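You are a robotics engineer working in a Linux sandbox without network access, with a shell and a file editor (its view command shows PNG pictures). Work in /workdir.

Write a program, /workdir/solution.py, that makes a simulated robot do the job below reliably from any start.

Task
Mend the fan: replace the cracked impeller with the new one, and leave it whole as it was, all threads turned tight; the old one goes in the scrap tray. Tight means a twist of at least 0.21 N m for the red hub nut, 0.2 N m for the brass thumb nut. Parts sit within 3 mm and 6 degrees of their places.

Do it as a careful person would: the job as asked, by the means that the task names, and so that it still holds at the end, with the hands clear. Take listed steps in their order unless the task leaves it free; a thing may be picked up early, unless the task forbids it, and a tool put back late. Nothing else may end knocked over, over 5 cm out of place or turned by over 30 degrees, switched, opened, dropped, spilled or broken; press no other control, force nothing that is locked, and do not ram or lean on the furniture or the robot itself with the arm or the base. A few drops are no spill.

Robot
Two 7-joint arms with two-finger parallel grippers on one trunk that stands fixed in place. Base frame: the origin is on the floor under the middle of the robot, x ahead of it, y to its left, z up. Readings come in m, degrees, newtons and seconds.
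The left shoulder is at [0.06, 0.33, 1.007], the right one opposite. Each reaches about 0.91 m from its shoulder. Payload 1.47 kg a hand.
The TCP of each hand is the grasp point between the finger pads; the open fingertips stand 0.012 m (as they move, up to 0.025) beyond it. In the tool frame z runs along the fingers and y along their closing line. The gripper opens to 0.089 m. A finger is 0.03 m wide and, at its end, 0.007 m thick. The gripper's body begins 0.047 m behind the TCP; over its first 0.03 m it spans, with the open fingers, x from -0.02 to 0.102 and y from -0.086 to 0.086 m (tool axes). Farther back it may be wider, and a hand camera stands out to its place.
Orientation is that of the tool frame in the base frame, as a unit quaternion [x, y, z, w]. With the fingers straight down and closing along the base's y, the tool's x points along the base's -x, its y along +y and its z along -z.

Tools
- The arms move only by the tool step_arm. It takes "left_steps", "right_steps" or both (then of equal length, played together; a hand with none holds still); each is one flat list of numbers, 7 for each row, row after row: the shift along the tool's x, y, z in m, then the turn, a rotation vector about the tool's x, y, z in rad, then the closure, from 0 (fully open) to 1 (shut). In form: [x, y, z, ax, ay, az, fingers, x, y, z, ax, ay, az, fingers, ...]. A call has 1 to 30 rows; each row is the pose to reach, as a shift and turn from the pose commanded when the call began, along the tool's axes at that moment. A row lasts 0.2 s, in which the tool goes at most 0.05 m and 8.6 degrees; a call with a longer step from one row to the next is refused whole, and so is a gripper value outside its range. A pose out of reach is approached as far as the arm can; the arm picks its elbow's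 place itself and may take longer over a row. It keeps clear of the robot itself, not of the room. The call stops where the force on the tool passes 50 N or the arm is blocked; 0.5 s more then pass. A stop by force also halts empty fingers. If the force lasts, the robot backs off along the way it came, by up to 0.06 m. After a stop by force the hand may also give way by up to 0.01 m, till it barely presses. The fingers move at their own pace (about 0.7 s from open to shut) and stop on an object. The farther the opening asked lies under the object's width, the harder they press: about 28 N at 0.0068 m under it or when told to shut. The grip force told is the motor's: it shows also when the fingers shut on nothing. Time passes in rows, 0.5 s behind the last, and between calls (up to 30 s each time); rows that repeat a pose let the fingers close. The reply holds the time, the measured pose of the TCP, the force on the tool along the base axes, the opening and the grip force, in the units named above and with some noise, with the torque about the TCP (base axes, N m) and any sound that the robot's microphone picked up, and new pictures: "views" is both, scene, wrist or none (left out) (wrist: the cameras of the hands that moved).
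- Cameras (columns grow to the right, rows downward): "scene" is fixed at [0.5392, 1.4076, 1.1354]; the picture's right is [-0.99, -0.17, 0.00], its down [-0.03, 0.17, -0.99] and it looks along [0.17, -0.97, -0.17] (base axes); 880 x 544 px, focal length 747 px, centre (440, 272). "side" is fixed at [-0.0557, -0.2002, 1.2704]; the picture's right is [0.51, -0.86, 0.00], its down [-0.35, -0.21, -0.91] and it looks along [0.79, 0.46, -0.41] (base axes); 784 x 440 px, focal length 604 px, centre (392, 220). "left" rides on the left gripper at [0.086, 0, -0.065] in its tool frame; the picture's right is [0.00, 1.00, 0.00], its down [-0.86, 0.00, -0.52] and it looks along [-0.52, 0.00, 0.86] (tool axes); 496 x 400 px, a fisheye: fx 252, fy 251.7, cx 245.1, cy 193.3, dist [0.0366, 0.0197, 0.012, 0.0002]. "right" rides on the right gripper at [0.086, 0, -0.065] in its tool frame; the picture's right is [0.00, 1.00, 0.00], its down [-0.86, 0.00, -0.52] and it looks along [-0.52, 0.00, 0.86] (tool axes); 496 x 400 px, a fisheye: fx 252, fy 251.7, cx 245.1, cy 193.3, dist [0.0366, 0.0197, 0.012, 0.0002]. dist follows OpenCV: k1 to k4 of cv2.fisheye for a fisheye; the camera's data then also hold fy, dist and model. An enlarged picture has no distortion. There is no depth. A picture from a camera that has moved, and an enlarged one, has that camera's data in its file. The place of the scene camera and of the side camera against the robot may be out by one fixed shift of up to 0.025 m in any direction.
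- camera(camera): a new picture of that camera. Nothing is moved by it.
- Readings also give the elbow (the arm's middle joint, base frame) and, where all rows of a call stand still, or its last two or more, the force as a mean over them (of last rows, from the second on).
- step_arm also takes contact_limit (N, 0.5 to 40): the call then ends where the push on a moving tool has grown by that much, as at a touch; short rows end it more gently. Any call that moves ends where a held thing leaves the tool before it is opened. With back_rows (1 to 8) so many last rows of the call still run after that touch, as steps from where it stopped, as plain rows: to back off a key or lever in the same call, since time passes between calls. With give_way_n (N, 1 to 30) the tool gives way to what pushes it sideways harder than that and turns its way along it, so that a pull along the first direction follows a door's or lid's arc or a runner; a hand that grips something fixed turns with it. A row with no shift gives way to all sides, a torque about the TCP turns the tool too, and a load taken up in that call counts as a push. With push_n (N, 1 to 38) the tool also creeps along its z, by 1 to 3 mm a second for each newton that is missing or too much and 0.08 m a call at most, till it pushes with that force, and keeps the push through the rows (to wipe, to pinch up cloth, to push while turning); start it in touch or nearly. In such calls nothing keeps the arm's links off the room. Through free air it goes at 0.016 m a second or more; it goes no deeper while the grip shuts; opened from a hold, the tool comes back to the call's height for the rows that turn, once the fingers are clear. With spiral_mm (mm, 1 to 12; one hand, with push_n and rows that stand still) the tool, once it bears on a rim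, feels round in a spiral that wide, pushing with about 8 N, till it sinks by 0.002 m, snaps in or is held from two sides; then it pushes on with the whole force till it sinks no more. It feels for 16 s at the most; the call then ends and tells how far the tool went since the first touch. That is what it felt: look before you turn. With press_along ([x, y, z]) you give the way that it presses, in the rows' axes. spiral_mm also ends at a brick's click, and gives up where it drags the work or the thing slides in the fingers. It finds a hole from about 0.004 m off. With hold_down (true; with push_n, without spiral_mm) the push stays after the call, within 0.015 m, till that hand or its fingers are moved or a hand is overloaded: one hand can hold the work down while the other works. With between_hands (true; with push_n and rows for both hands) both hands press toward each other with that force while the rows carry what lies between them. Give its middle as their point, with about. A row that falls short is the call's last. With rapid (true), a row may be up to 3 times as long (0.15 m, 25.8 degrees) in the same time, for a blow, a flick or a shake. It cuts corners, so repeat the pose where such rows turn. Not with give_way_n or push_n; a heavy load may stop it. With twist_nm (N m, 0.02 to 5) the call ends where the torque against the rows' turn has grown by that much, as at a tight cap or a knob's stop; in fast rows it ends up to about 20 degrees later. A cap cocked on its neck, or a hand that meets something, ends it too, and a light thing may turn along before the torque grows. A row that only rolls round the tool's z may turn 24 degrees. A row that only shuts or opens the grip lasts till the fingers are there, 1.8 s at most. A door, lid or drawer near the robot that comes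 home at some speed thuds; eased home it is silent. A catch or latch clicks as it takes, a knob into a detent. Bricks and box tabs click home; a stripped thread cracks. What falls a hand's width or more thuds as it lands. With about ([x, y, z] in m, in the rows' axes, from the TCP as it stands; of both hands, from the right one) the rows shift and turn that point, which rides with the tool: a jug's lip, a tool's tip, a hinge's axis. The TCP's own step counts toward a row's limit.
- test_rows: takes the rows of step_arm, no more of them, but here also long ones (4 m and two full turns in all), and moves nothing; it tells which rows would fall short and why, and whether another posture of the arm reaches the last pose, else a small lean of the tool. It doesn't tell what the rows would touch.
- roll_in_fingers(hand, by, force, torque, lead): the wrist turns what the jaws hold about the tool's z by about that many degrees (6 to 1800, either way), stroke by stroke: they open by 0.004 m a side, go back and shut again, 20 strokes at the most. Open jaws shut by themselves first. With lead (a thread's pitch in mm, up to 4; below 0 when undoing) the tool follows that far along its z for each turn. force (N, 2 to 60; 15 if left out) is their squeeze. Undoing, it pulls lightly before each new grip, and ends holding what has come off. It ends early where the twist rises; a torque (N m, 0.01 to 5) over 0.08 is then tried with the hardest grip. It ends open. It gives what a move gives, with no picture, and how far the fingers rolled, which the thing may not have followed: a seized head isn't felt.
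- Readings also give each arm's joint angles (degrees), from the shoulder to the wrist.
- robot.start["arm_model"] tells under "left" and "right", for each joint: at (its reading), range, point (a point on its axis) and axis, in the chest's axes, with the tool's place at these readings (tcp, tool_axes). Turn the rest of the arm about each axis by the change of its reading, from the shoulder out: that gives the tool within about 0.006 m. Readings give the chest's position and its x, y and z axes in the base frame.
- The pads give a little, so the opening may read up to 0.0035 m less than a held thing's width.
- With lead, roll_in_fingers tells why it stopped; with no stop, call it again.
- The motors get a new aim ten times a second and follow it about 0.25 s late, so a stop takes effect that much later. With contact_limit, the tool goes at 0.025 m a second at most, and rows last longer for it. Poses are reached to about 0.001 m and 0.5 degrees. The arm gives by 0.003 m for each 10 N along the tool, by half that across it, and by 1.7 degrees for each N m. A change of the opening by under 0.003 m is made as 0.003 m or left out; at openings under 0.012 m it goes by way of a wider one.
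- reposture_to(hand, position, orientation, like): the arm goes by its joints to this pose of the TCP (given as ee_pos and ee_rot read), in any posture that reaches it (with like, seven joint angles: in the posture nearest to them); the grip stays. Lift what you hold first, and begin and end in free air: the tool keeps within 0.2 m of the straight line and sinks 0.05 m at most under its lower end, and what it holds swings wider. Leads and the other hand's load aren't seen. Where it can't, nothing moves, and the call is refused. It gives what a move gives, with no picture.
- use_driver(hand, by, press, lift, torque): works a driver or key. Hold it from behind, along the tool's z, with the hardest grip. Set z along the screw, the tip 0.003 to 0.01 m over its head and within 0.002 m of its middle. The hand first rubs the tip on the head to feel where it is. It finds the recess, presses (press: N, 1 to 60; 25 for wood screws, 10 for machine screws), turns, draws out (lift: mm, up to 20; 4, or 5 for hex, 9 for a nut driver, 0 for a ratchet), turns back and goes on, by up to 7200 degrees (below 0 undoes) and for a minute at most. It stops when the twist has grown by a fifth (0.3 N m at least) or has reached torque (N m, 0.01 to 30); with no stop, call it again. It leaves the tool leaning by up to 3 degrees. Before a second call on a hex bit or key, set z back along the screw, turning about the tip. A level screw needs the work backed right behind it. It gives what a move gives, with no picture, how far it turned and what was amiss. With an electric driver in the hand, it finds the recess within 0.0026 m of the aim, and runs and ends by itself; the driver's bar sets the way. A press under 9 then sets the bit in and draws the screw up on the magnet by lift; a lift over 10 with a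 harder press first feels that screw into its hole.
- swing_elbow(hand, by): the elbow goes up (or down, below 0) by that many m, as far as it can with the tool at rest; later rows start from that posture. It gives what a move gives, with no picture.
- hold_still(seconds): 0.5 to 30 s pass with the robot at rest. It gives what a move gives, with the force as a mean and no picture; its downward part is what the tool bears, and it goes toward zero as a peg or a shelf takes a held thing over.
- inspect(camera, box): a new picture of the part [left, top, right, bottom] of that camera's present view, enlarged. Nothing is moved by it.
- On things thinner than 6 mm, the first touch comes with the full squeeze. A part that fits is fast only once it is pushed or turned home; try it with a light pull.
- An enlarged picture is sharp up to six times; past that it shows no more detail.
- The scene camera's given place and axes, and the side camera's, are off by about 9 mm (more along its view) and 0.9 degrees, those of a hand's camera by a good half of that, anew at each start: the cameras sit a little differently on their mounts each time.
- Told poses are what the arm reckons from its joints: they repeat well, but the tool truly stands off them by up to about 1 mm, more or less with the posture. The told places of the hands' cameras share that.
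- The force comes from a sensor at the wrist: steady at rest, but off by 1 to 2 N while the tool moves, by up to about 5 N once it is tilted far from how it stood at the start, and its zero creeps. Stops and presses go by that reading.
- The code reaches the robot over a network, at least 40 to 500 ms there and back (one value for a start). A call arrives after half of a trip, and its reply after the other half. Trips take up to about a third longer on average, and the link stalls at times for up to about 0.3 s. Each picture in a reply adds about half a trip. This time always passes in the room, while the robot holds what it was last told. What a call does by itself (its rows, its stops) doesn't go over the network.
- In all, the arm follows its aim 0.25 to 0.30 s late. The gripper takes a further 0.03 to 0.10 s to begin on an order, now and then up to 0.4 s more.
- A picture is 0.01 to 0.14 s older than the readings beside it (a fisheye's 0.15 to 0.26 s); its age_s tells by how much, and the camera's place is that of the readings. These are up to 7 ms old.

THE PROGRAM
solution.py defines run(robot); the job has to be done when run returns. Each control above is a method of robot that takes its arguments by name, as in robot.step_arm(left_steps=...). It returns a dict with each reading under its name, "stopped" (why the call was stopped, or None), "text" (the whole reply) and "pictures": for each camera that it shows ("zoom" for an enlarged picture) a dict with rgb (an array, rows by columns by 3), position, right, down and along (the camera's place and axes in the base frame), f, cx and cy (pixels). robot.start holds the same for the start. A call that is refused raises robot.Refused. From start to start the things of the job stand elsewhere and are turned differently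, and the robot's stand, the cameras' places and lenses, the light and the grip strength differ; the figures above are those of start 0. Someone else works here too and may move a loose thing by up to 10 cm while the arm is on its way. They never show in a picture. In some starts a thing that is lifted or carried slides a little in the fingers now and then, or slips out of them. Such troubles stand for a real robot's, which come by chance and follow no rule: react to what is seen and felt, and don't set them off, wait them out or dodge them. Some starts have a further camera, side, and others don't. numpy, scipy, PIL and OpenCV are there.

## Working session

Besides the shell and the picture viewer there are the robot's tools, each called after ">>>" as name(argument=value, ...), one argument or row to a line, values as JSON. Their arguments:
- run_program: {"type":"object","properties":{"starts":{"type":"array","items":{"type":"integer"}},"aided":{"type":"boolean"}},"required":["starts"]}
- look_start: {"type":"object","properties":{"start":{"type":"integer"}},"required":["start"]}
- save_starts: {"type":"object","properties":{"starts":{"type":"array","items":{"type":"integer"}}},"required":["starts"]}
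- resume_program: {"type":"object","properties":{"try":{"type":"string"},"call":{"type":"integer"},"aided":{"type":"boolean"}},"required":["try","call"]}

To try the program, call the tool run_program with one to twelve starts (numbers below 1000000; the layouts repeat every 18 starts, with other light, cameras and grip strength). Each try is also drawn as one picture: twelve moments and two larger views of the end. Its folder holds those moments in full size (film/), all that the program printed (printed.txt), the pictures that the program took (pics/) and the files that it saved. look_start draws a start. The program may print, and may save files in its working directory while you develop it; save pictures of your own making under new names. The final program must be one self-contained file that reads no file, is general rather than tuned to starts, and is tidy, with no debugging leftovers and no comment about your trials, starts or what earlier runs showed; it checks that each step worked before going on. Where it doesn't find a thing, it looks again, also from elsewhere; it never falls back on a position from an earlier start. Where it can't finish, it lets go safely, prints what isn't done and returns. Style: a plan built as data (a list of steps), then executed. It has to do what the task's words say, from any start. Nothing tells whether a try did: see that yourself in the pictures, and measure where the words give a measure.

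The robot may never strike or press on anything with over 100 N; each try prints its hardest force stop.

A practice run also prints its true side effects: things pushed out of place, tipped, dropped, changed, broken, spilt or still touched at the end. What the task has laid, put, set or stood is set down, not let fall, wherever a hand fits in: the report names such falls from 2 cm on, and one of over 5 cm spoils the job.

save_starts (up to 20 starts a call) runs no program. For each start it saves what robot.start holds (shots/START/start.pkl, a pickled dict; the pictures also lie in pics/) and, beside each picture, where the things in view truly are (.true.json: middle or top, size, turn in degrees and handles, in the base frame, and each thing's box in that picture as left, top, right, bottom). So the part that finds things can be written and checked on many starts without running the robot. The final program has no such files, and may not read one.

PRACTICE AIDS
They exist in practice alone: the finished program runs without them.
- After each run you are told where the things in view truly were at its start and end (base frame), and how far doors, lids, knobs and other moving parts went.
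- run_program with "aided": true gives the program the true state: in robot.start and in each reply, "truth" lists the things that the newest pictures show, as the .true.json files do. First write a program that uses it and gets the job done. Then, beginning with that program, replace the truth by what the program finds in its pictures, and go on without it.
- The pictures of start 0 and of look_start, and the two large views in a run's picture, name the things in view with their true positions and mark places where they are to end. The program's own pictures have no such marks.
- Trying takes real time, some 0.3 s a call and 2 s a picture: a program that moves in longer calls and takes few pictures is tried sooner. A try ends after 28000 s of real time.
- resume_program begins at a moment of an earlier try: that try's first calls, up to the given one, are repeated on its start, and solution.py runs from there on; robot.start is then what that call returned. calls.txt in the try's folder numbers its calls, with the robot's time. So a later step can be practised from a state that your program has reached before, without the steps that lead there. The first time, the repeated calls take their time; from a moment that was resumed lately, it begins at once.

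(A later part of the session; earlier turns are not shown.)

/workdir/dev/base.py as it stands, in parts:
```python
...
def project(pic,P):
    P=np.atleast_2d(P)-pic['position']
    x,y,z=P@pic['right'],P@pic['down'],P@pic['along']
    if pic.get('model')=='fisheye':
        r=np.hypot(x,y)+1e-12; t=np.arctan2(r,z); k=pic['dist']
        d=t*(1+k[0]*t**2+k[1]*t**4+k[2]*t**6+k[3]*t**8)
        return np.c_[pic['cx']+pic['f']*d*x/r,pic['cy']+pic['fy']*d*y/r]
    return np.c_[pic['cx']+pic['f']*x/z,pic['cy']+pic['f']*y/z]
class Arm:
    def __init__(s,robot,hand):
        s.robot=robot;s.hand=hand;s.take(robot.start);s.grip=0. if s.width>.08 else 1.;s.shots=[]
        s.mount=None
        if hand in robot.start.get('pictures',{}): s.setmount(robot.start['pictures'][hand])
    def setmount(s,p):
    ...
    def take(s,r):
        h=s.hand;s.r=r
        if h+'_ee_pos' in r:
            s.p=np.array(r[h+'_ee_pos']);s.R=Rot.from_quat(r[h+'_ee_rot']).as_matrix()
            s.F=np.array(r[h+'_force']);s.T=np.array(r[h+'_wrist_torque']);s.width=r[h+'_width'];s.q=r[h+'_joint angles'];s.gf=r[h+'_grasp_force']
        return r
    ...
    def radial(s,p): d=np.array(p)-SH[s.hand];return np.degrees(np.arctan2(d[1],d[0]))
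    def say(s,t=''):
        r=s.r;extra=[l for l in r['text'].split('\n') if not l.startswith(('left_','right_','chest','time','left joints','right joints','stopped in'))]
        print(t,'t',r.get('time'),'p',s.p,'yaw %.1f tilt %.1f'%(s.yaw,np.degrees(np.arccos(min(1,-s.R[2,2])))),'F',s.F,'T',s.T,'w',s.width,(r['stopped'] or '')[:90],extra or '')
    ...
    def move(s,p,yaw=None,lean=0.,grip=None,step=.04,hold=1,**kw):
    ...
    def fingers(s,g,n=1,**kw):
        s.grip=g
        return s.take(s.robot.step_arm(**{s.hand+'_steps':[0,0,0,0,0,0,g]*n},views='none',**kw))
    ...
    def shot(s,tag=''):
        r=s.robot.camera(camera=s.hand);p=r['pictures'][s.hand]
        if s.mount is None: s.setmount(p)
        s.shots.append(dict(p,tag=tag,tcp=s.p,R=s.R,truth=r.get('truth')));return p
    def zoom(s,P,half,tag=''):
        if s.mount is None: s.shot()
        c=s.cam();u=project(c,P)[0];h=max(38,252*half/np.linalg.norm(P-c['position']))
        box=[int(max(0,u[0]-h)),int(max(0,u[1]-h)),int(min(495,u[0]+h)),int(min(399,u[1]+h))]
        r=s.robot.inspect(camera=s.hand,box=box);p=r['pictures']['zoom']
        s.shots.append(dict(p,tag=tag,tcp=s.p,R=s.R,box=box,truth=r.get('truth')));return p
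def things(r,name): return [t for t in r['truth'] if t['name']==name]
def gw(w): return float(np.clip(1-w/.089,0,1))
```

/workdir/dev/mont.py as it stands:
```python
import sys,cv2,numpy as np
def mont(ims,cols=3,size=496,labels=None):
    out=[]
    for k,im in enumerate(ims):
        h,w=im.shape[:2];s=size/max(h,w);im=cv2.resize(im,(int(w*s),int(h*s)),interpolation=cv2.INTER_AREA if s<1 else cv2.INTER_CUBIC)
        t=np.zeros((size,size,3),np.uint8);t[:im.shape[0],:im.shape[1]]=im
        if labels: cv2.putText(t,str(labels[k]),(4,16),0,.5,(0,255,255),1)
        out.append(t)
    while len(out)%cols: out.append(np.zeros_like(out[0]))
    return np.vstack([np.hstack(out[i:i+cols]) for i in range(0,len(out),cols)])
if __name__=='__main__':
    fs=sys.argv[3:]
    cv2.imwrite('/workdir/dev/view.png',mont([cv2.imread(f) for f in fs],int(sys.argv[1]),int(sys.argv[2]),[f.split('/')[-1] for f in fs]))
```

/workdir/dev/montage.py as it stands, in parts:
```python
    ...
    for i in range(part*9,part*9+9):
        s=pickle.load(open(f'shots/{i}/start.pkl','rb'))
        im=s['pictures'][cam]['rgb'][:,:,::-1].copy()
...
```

>>> run_program(
  starts=[5,12,8],
  aided=true,
)

```text
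start 5: the program ran to its end; ended at 24 s after 21 calls; force stops 0; side effects: none; picture: runs/005_start5/film.png
truly, at the start (base frame, m): fan motor middle [0.515, 0.201, 0.806], turned -67.0 degrees; new impeller middle [0.369, -0.061, 0.754], turned 108.0 degrees; fan guard middle [0.524, 0.204, 0.866], turned -67.0 degrees; red hub nut middle [0.515, 0.201, 0.835], turned -67.0 degrees; brass thumb nut middle [0.593, 0.233, 0.867], turned -67.0 degrees; brass thumb nut middle [0.449, 0.252, 0.867], turned -67.0 degrees; brass thumb nut middle [0.505, 0.117, 0.867], turned -67.0 degrees; cracked impeller middle [0.515, 0.201, 0.814], turned -67.0 degrees; scrap top [0.586, -0.145, 0.744], turned -90.0 degrees; scrap tray middle [0.586, -0.145, 0.755], turned -90.0 degrees
truly, at the end (base frame, m): fan motor middle [0.499, 0.207, 0.806], turned -66.0 degrees; new impeller middle [0.369, -0.061, 0.754], turned 108.0 degrees; fan guard middle [0.507, 0.211, 0.866], turned -66.0 degrees; red hub nut middle [0.499, 0.207, 0.835], turned -66.0 degrees; brass thumb nut middle [0.576, 0.241, 0.867], turned -66.0 degrees; brass thumb nut middle [0.431, 0.257, 0.867], turned -66.0 degrees; brass thumb nut middle [0.49, 0.124, 0.867], turned -66.0 degrees; cracked impeller middle [0.499, 0.208, 0.814], turned -66.0 degrees; scrap top [0.586, -0.145, 0.744], turned -90.0 degrees; leaflet middle [0.838, 0.055, 0.873], turned -100.0 degrees; scrap tray middle [0.586, -0.145, 0.755], turned -90.0 degrees
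over t 5.9 p [0.5148 0.2016 0.949 ] yaw -15.6 tilt 0.1 F [0.1 0.1 0.2] T [-0.01  0.02  0.  ] w 0.055  
down t 7.3 p [0.5148 0.2012 0.8867] yaw -15.6 tilt 0.1 F [-0.1 -0.3 -0.1] T [ 0.03 -0.01  0.01] w 0.055  
shut t 9.0 p [0.5144 0.2004 0.8875] yaw -16.3 tilt 0.3 F [ 0.6 -2.5  0. ] T [-0.14  0.01 -0.01] w 0.0374  
up t 10.1 p [0.5143 0.2004 0.8876] yaw -16.3 tilt 0.3 F [ 1.4 -3.3 -1.9] T [-0.38  0.04 -0.21] w 0.0374  
up t 11.1 p [0.5143 0.2004 0.8877] yaw -16.3 tilt 0.2 F [ 1.9 -1.8 -3.3] T [-0.13 -0.02 -0.02] w 0.0374  
up t 12.1 p [0.5142 0.2004 0.8878] yaw -16.3 tilt 0.2 F [ 3.8 -2.3 -7.5] T [-0.32 -0.03 -0.17] w 0.0374  
up t 13.2 p [0.5142 0.2004 0.8879] yaw -16.3 tilt 0.2 F [ 2.6 -2.7 -8.4] T [-0.29 -0.02 -0.17] w 0.0374  
up t 14.2 p [0.5142 0.2004 0.888 ] yaw -16.3 tilt 0.2 F [  4.5  -3.6 -12.2] T [-0.03 -0.12 -0.05] w 0.0374  
[([0.515, 0.201, 0.806], -67.0, 0)]
down t 15.4 p [0.5142 0.2005 0.8879] yaw -16.3 tilt 0.2 F [-3.1 -0.3  2. ] T [-0.12  0.11 -0.03] w 0.0374  
drag t 16.4 p [0.5139 0.2005 0.8879] yaw -16.3 tilt 0.8 F [ 6.6 -4.1  0.1] T [-0.39 -0.06 -0.19] w 0.0374  
drag t 17.4 p [0.5127 0.2012 0.8882] yaw -16.2 tilt 1.2 F [12.7 -5.3  0. ] T [-0.03 -0.29 -0.05] w 0.0374  
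drag t 18.5 p [0.5092 0.2026 0.8881] yaw -16.2 tilt 1.1 F [12.4 -4.8  0.1] T [ 0.08 -0.26 -0.01] w 0.0374  
drag t 19.5 p [0.5046 0.2044 0.8885] yaw -16.0 tilt 1.0 F [11.  -3.   0.2] T [-0.11 -0.25 -0.05] w 0.0374  
drag t 20.6 p [0.502  0.2054 0.8883] yaw -16.0 tilt 0.9 F [13.5 -4.1  0. ] T [ 0.08 -0.26 -0.02] w 0.0374  
drag t 21.6 p [0.4972 0.207  0.8883] yaw -16.0 tilt 0.9 F [11.5 -3.   0. ] T [ 0.   -0.25  0.02] w 0.0374  
[([0.499, 0.207, 0.806], -66.0, 0)]
open t 23.2 p [0.4973 0.207  0.8884] yaw -16.1 tilt 0.9 F [-0.1  0.  -0.3] T [ 0.01 -0.01  0.  ] w 0.0542  
[([0.499, 0.207, 0.806], -66.0, 0)]

start 12: the program ran to its end; ended at 24 s after 20 calls; force stops 0; side effects: none; picture: runs/005_start12/film.png
truly, at the start (base frame, m): fan motor middle [0.69, 0.063, 0.806], turned -97.0 degrees; new impeller middle [0.537, -0.244, 0.754], turned -43.0 degrees; fan guard middle [0.699, 0.062, 0.866], turned -97.0 degrees; red hub nut middle [0.69, 0.063, 0.835], turned -97.0 degrees; brass thumb nut middle [0.773, 0.053, 0.867], turned -97.0 degrees; brass thumb nut middle [0.657, 0.14, 0.867], turned -97.0 degrees; brass thumb nut middle [0.64, -0.004, 0.867], turned -97.0 degrees; cracked impeller middle [0.69, 0.064, 0.814], turned -97.0 degrees; scrap top [0.736, -0.245, 0.744], turned -90.0 degrees; scrap tray middle [0.736, -0.245, 0.755], turned -90.0 degrees
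truly, at the end (base frame, m): fan motor middle [0.672, 0.068, 0.806], turned -96.0 degrees; new impeller middle [0.537, -0.244, 0.754], turned -43.0 degrees; fan guard middle [0.681, 0.067, 0.866], turned -96.0 degrees; red hub nut middle [0.672, 0.068, 0.835], turned -96.0 degrees; brass thumb nut middle [0.756, 0.059, 0.867], turned -96.0 degrees; brass thumb nut middle [0.639, 0.145, 0.867], turned -96.0 degrees; brass thumb nut middle [0.622, 0.001, 0.867], turned -96.0 degrees; cracked impeller middle [0.672, 0.069, 0.814], turned -96.0 degrees; scrap top [0.736, -0.245, 0.744], turned -90.0 degrees; leaflet middle [1.01, 0.067, 0.873], turned -95.0 degrees; scrap tray middle [0.736, -0.245, 0.755], turned -90.0 degrees
over t 5.1 p [0.6901 0.0623 0.9493] yaw -23.1 tilt 0.3 F [0.2 0.1 0.1] T [-0.01  0.03  0.  ] w 0.0547  
down t 6.8 p [0.6892 0.063  0.8862] yaw -23.2 tilt 0.3 F [ 0.4  0.  -0.1] T [0.01 0.06 0.  ] w 0.0547  
shut t 7.9 p [0.6903 0.0646 0.8869] yaw -23.2 tilt 0.3 F [-0.9  2.4  0.4] T [ 0.03 -0.03 -0.03] w 0.0376  
up t 9.1 p [0.6903 0.0645 0.8869] yaw -23.2 tilt 0.3 F [-0.3  3.1 -0.9] T [-0.19  0.08 -0.13] w 0.0376  
up t 10.2 p [0.6903 0.0645 0.8869] yaw -23.2 tilt 0.2 F [ 0.8  2.8 -3.8] T [-0.16  0.04 -0.09] w 0.0376  
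up t 11.4 p [0.6904 0.0645 0.8869] yaw -23.2 tilt 0.2 F [ 1.1  2.4 -5.6] T [ 0.03 -0.07  0.09] w 0.0376  
up t 12.5 p [0.6904 0.0645 0.887 ] yaw -23.1 tilt 0.1 F [ 2.5  2.  -8.2] T [ 0.04 -0.11 -0.01] w 0.0376  
up t 13.7 p [0.6904 0.0645 0.887 ] yaw -23.1 tilt 0.1 F [ 3.   2.  -9.5] T [-0.07 -0.06 -0.18] w 0.0376  
[([0.69, 0.063, 0.806], -97.0, 0)]
down t 15.1 p [0.6904 0.0645 0.887 ] yaw -23.1 tilt 0.2 F [-1.1  3.6 -0.2] T [-0.03  0.13 -0.08] w 0.0376  
drag t 16.3 p [0.6901 0.0646 0.8869] yaw -23.1 tilt 1.0 F [11.5 -1.2 -0.2] T [-0.03 -0.23 -0.01] w 0.0376  
drag t 17.4 p [0.6877 0.0649 0.8872] yaw -23.2 tilt 1.2 F [14.2 -3.9  0. ] T [ 0.18 -0.33 -0.12] w 0.0376  
drag t 18.5 p [0.6841 0.0651 0.8884] yaw -23.3 tilt 1.5 F [14.4 -4.1 -0.3] T [-0.01 -0.37 -0.06] w 0.0376  
drag t 19.7 p [0.6794 0.0669 0.887 ] yaw -23.1 tilt 1.2 F [13.  -3.8 -0.5] T [-0.1  -0.27  0.06] w 0.0376  
drag t 20.9 p [0.6759 0.069  0.8865] yaw -22.8 tilt 1.1 F [12.  -3.3 -0.1] T [-0.12 -0.22  0.16] w 0.0376  
drag t 22.0 p [0.672  0.0701 0.8864] yaw -23.1 tilt 1.0 F [11.6 -4.3 -0.2] T [-0.02 -0.22  0.05] w 0.0376  
[([0.672, 0.068, 0.806], -96.0, 0)]
open t 23.9 p [0.672  0.0699 0.8866] yaw -23.1 tilt 1.0 F [ 0.2 -0.2 -0.2] T [0.04 0.03 0.01] w 0.0547  
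[([0.672, 0.068, 0.806], -96.0, 0)]

start 8: the program ran to its end; ended at 23 s after 20 calls; force stops 0; side effects: none; picture: runs/005_start8/film.png
truly, at the start (base frame, m): fan motor middle [0.48, 0.031, 0.806], turned -109.0 degrees; new impeller middle [0.356, -0.231, 0.754], turned -58.0 degrees; fan guard middle [0.488, 0.029, 0.866], turned -109.0 degrees; red hub nut middle [0.48, 0.031, 0.835], turned -109.0 degrees; brass thumb nut middle [0.56, 0.004, 0.867], turned -109.0 degrees; brass thumb nut middle [0.464, 0.114, 0.867], turned -109.0 degrees; brass thumb nut middle [0.417, -0.024, 0.867], turned -109.0 degrees; cracked impeller middle [0.48, 0.032, 0.814], turned -109.0 degrees; scrap top [0.586, -0.195, 0.744], turned -90.0 degrees; scrap tray middle [0.586, -0.195, 0.755], turned -90.0 degrees; leaflet middle [0.75, 0.141, 0.873], turned -99.0 degrees
truly, at the end (base frame, m): fan motor middle [0.467, 0.043, 0.806], turned -109.0 degrees; new impeller middle [0.356, -0.231, 0.754], turned -58.0 degrees; fan guard middle [0.475, 0.04, 0.866], turned -109.0 degrees; red hub nut middle [0.467, 0.043, 0.835], turned -109.0 degrees; brass thumb nut middle [0.547, 0.015, 0.867], turned -109.0 degrees; brass thumb nut middle [0.451, 0.125, 0.867], turned -109.0 degrees; brass thumb nut middle [0.404, -0.013, 0.867], turned -109.0 degrees; cracked impeller middle [0.467, 0.043, 0.814], turned -109.0 degrees; scrap top [0.586, -0.195, 0.744], turned -90.0 degrees; leaflet middle [0.75, 0.141, 0.873], turned -99.0 degrees; scrap tray middle [0.586, -0.195, 0.755], turned -90.0 degrees
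over t 4.8 p [0.4801 0.0302 0.9501] yaw -35.4 tilt 0.1 F [0.1 0.1 0.2] T [-0.01  0.04 -0.01] w 0.0548  
down t 6.2 p [0.4802 0.0318 0.8866] yaw -35.4 tilt 0.2 F [0.1 0.1 0.1] T [-0.02  0.03 -0.01] w 0.0548  
shut t 8.1 p [0.4801 0.0312 0.887 ] yaw -35.6 tilt 0.2 F [-3.1 -1.1  2.5] T [ 0.31 -0.21  0.17] w 0.0376  
up t 9.2 p [0.48   0.0312 0.887 ] yaw -35.5 tilt 0.2 F [-0.2 -1.5 -2.3] T [ 0.33 -0.25  0.22] w 0.0376  
up t 10.2 p [0.48   0.0313 0.8872] yaw -35.5 tilt 0.3 F [-1.4 -1.5 -4.2] T [-0.01  0.02  0.14] w 0.0376  
up t 11.2 p [0.4799 0.0314 0.8873] yaw -35.5 tilt 0.3 F [ 0.  -2.6 -8.2] T [-0.36  0.21 -0.14] w 0.0376  
up t 12.3 p [0.4799 0.0314 0.8874] yaw -35.5 tilt 0.3 F [  0.   -3.8 -10. ] T [-0.09 -0.04 -0.06] w 0.0376  
up t 13.3 p [0.4798 0.0314 0.8875] yaw -35.5 tilt 0.4 F [  1.   -4.7 -11.9] T [ 0.18 -0.22  0.18] w 0.0376  
[([0.48, 0.031, 0.806], -109.0, 0)]
down t 14.5 p [0.4798 0.0314 0.8875] yaw -35.6 tilt 0.3 F [-4.3 -1.   0.1] T [ 0.4  -0.15  0.18] w 0.0376  
drag t 15.5 p [0.4796 0.0315 0.8875] yaw -35.5 tilt 0.5 F [ 2.7 -4.1  0.2] T [ 0.   -0.08  0.12] w 0.0376  
drag t 16.5 p [0.4783 0.0323 0.8876] yaw -35.6 tilt 1.0 F [  9.1 -10.1   0. ] T [-0.15 -0.2   0.  ] w 0.0376  
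drag t 17.6 p [0.4755 0.0346 0.8879] yaw -35.6 tilt 1.1 F [ 9.8 -9.1  0. ] T [-0.19 -0.09 -0.12] w 0.0376  
drag t 18.6 p [0.4719 0.038  0.8875] yaw -35.5 tilt 1.0 F [ 9.1 -7.5  0. ] T [-0.41  0.03 -0.1 ] w 0.0376  
drag t 19.6 p [0.4692 0.0404 0.8876] yaw -35.5 tilt 1.1 F [10.3 -7.5  0.1] T [-0.09 -0.22 -0.12] w 0.0376  
drag t 20.7 p [0.4659 0.0429 0.8876] yaw -35.4 tilt 1.0 F [ 8.6 -6.6  0.2] T [ 0.02 -0.27  0.15] w 0.0376  
[([0.467, 0.043, 0.806], -109.0, 0)]
open t 22.5 p [0.4659 0.0429 0.8877] yaw -35.4 tilt 1.0 F [-0.2 -0.3  0.1] T [ 0.05 -0.01  0.  ] w 0.0548  
[([0.467, 0.043, 0.806], -109.0, 0)]
```

```bash
cd /workdir; ls -l --time-style=full-iso runs/*/printed.txt
```

```text
-rw-r--r-- 1 agent agent  2916 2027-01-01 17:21:30.215900449 +0000 runs/002_start2/printed.txt
-rw-r--r-- 1 agent agent  4946 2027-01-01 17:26:11.599912317 +0000 runs/003_start5/printed.txt
-rw-r--r-- 1 agent agent 15534 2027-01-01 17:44:48.888051089 +0000 runs/004_start5/printed.txt
-rw-r--r-- 1 agent agent  1812 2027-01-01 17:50:43.975974420 +0000 runs/005_start12/printed.txt
-rw-r--r-- 1 agent agent  1821 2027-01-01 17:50:44.619974447 +0000 runs/005_start5/printed.txt
-rw-r--r-- 1 agent agent  1827 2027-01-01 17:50:44.067974424 +0000 runs/005_start8/printed.txt
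```

```bash
cd /workdir; cat > dev/top.py <<'E'
import sys;sys.path.insert(0,'dev')
from base import *
from mont import mont
ims=[]
for i in range(18):
    s=pickle.load(open(f'shots/{i}/start.pkl','rb'))
    res=.0025
    X,Y=np.meshgrid(np.arange(1.15,.2,-res),np.arange(.95,-.6,-res),indexing='ij')
    P=np.c_[X.ravel(),Y.ravel(),np.full(X.size,.74)]
    out=[]
    for h in('left','right'):
        u=project(s['pictures'][h],P).reshape(*X.shape,2).astype(np.float32)
        out.append(cv2.remap(s['pictures'][h]['rgb'][:,:,::-1],u[...,0],u[...,1],cv2.INTER_LINEAR))
    mid=(s['left_ee_pos'][1]+s['right_ee_pos'][1])/2
    im=np.where((Y>mid)[...,None],out[0],out[1]).copy()
    px=lambda x,y:(int((.95-y)/res),int((1.15-x)/res))
    cv2.circle(im,px(.06,.33),int(.69/res),(0,255,0),1);cv2.circle(im,px(.06,-.33),int(.69/res),(0,0,255),1)
    for x in np.arange(.2,1.15,.1):
        for y in np.arange(-.6,.95,.1): cv2.circle(im,px(x,y),1,(255,0,0),-1)
    cv2.putText(im,str(i),(10,30),0,1,(0,255,255),2)
    ims.append(im)
for k in range(2): cv2.imwrite(f'dev/top{k}.png',np.vstack([np.hstack(ims[k*9+r*3:k*9+r*3+3]) for r in range(3)]))
E
python3 dev/top.py
```

```text
(no output)
```

View /workdir/dev/top0.png

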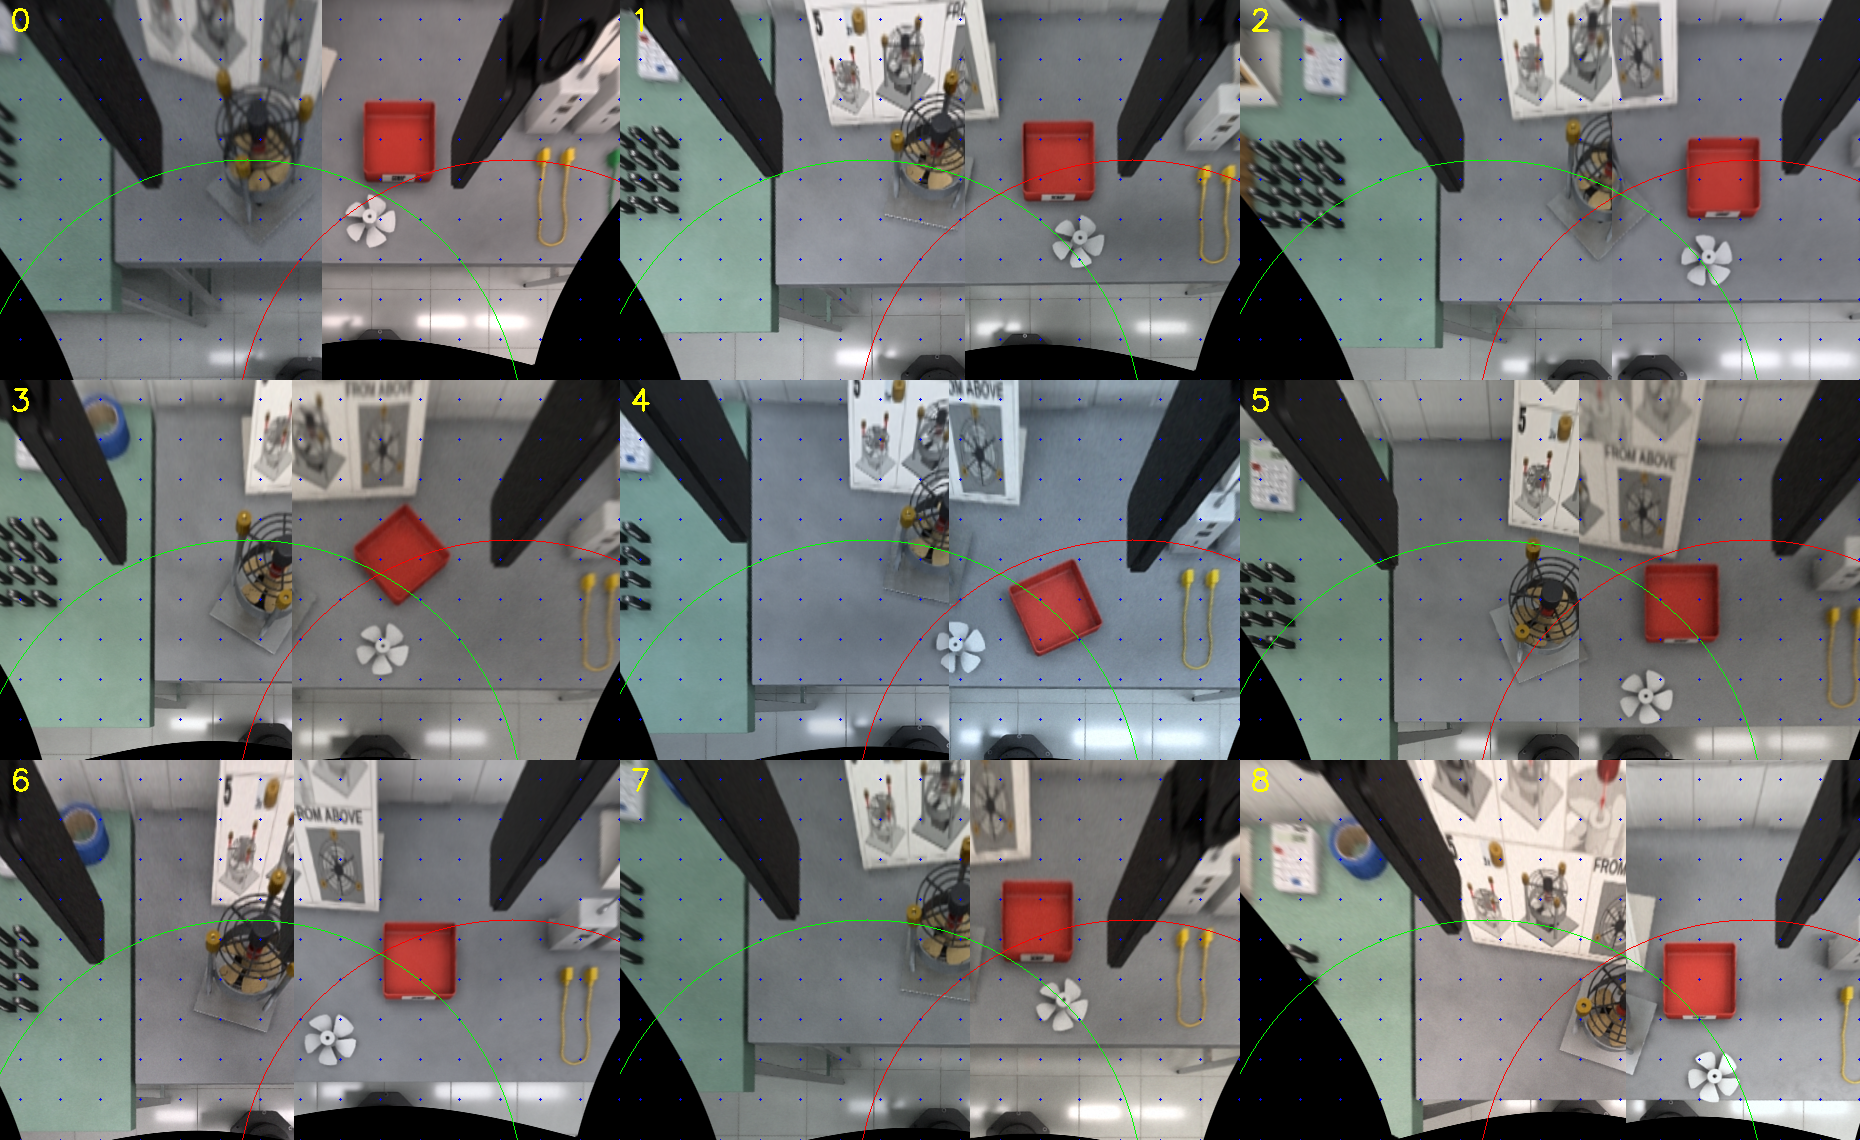

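View /workdir/dev/top1.png

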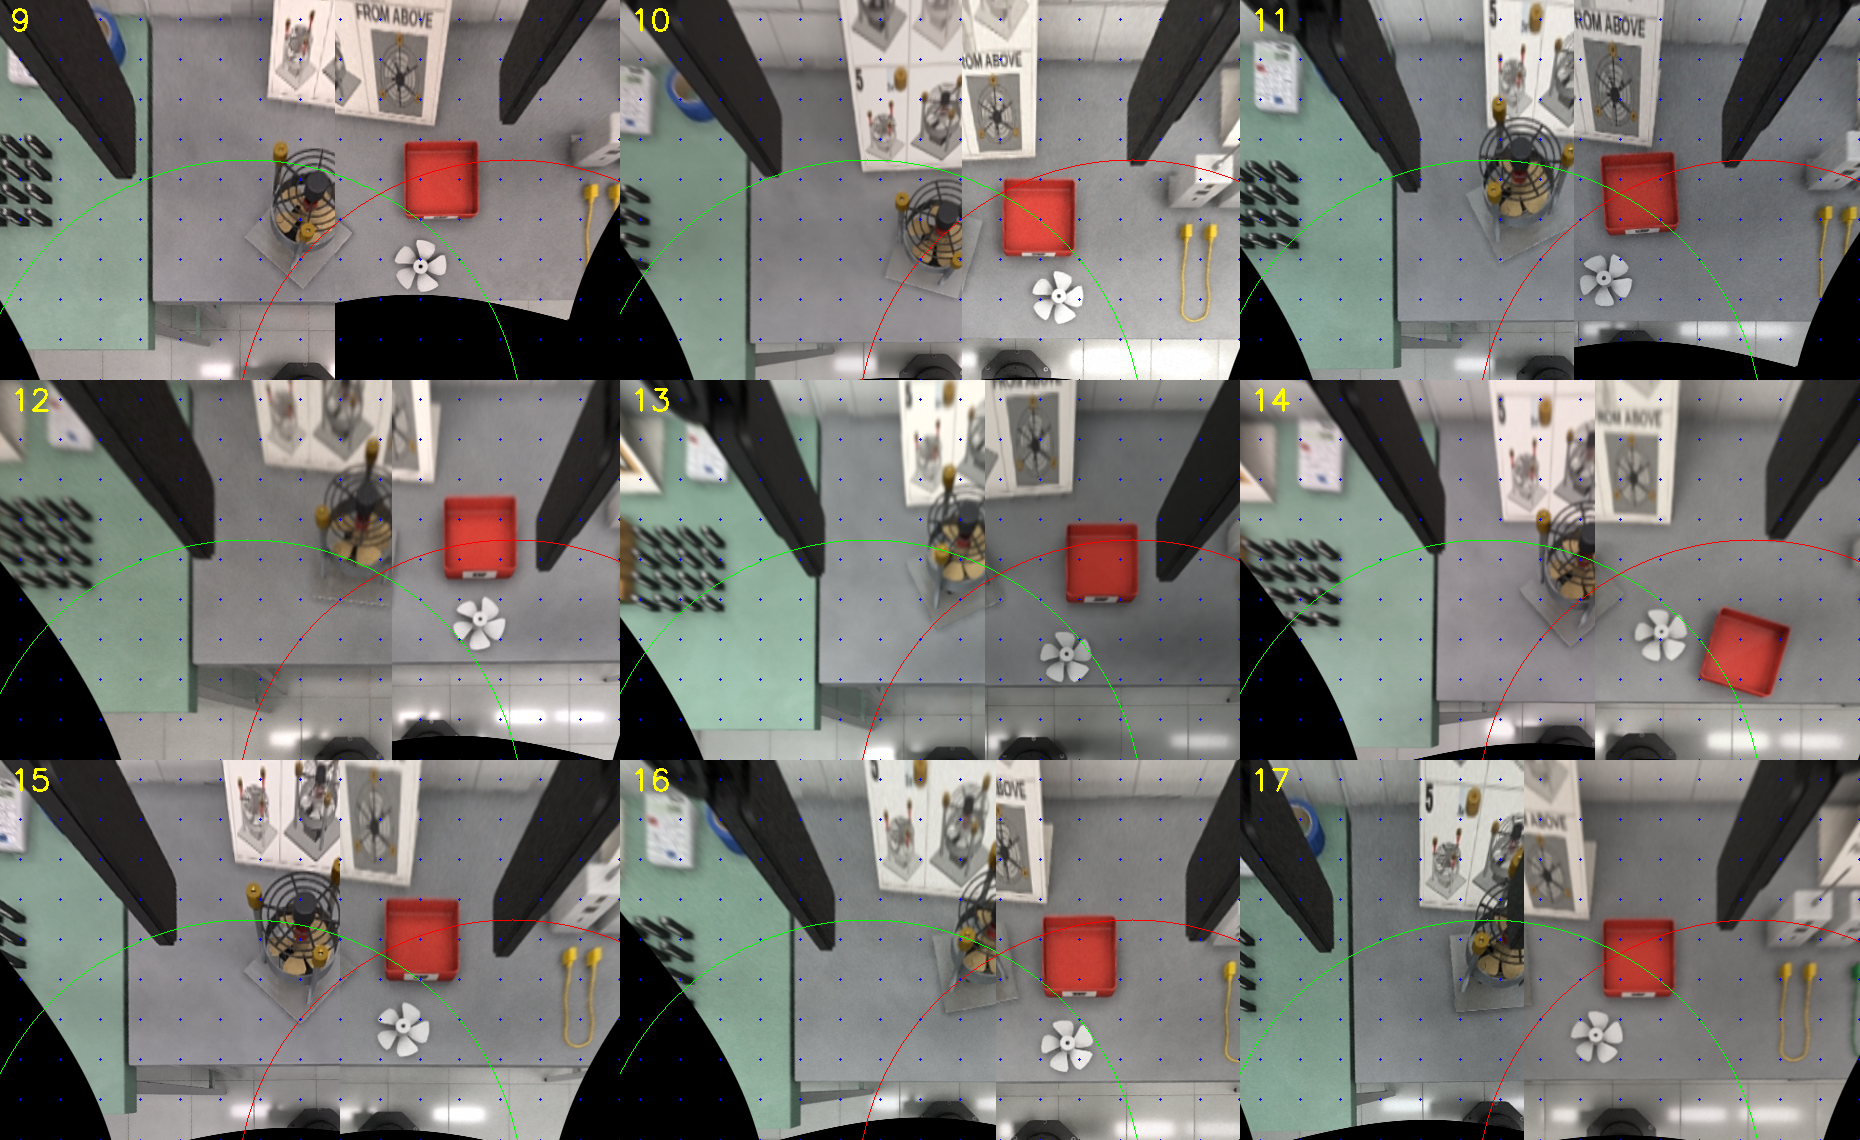

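```bash
cd /workdir; cat >> dev/base.py <<'E'
def tip(w): return .012-.04204+np.sqrt(.055**2-(.03547-(.089-w)/2)**2)
def step(L,rows,tag=None,**kw):
    L.grip=rows[-1][6]
    L.take(L.robot.step_arm(**{L.hand+'_steps':[float(v) for r in rows for v in r]},views='none',**kw))
    if tag is not None: L.say(tag)
    return L.r
def tr(L,name):
    L.shot();return [(t['centre'],t['yaw'],t['tilt']) for t in L.shots[-1]['truth'] if name in t['name']]
A=np.radians(23.5)
def unscrew(L,n,d,ztip,sgn=1,maxs=16):
    ra=L.radial(n);g=gw(d+.009)
    L.move([n[0],n[1],.93],yaw=ra-141*sgn,grip=g)
    L.move([n[0],n[1],ztip+tip(d)],contact_limit=6);L.say('at nut')
    z0=L.p[2]
    for s in range(maxs):
        rows=[]
        if s: rows=[[0,0,.002,0,0,0,1],[0,0,.002,0,0,0,g]]+[[0,0,.002,0,0,sgn*A*k,g] for k in range(1,13)]
        dz=.002 if s else 0;a0=12*A*sgn if s else 0
        rows+=[[0,0,dz,0,0,a0,1]]+[[0,0,dz-.001*k*23.5/360,0,0,a0-sgn*A*k,1] for k in range(1,13)]+[[0,0,dz-.00278,0,0,a0-sgn*A*12,1]]*2
        step(L,rows);print('  s',s,'dz %.4f'%(L.p[2]-z0),L.F,L.T,L.width,L.r['stopped'])
        if L.r['stopped']: return False
        if L.F[2]>-1.6 and s>0: break
    L.move(L.p+[0,0,.02],contact_limit=4);L.say('lifted')
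    return True
E
cat > dev/e4.py <<'E'
def run(robot):
    L=Arm(robot,'left');st=robot.start
    nuts=sorted([np.array(t['centre']) for t in things(st,'brass thumb nut')],key=lambda p:p[0])
    c=np.array(things(st,'red hub nut')[0]['centre']);ra=L.radial(c)
    try:
        for k,n in enumerate(nuts):
            r=L.radial(n)
            L.move([n[0],n[1],.95],yaw=r+(100,0,-100)[k]);L.zoom(n+[0,0,.007],.02,'nut%d'%k)
            if not unscrew(L,n,.025,.862): return
            L.zoom(L.p+[0,0,-.012],.025,'heldnut')
            L.move([n[0],n[1],.95],yaw=r);L.zoom(n,.02,'stud%d'%k)
            spot=np.array([c[0]+.14,c[1]+.17+.05*k,.74]) if c[0]<.53 else np.array([c[0]+.11,c[1]+.17+.05*k,.74])
            L.move([spot[0],spot[1],.95],yaw=180)
            L.move([spot[0],spot[1],.78]);L.move([spot[0],spot[1],.76],contact_limit=3);L.say('set')
            L.fingers(gw(.04));L.move([spot[0],spot[1],.83]);L.zoom(spot+[0,0,.015],.02,'parked');print(tr(L,'brass'))
            L.move([spot[0],spot[1],.95],grip=0)
        L.move([c[0],c[1],.98],yaw=ra,grip=gw(.055));L.zoom(c+[0,0,.03],.1,'guard');L.zoom(c+[0,0,.041],.03,'knob')
        L.move([c[0],c[1],.9]);L.move([c[0],c[1],.862+tip(.038)],contact_limit=5);L.fingers(1);L.say('knob')
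        L.move(L.p+[0,0,.03],contact_limit=5);L.say('guard up');L.shot('heldguard');L.zoom(L.p+[0,0,-.012],.035,'heldknob')
        spot=np.array([c[0]-.05,c[1]+.25,.74])
        L.move([spot[0],spot[1],.93],yaw=ra);L.move([spot[0],spot[1],.785]);L.move([spot[0],spot[1],.76],contact_limit=4);L.say('set guard')
        L.fingers(gw(.055));L.move([spot[0],spot[1],.88],grip=0);L.zoom(spot,.1,'parkedguard');print(tr(L,'guard'))
        L.move([spot[0],spot[1],.95]);L.move([c[0],c[1],.95],yaw=ra);L.zoom(c,.1,'open fan');L.zoom(c+[0,0,.008],.025,'hubnut')
        L.move([c[0],c[1],.92],yaw=ra-100);L.zoom(c+[0,0,.008],.025,'hubnut')
        L.move([c[0],c[1],.92],yaw=ra,grip=gw(.04))
        L.move([c[0],c[1],.831+tip(.028)],contact_limit=5);L.fingers(1);L.say('hub grip')
        for k in range(4):
            step(L,[[0,0,0,0,0,-np.radians(2*j),1] for j in range(1,5)]+[[0,0,0,0,0,-np.radians(8),1]],'ccw',twist_nm=.6)
        print(tr(L,'red'),tr(L,'cracked'))
    finally:
        pickle.dump(L.shots,open('shots.pkl','wb'))
E
cat dev/base.py dev/e4.py > solution.py
```

```text
(no output)
```

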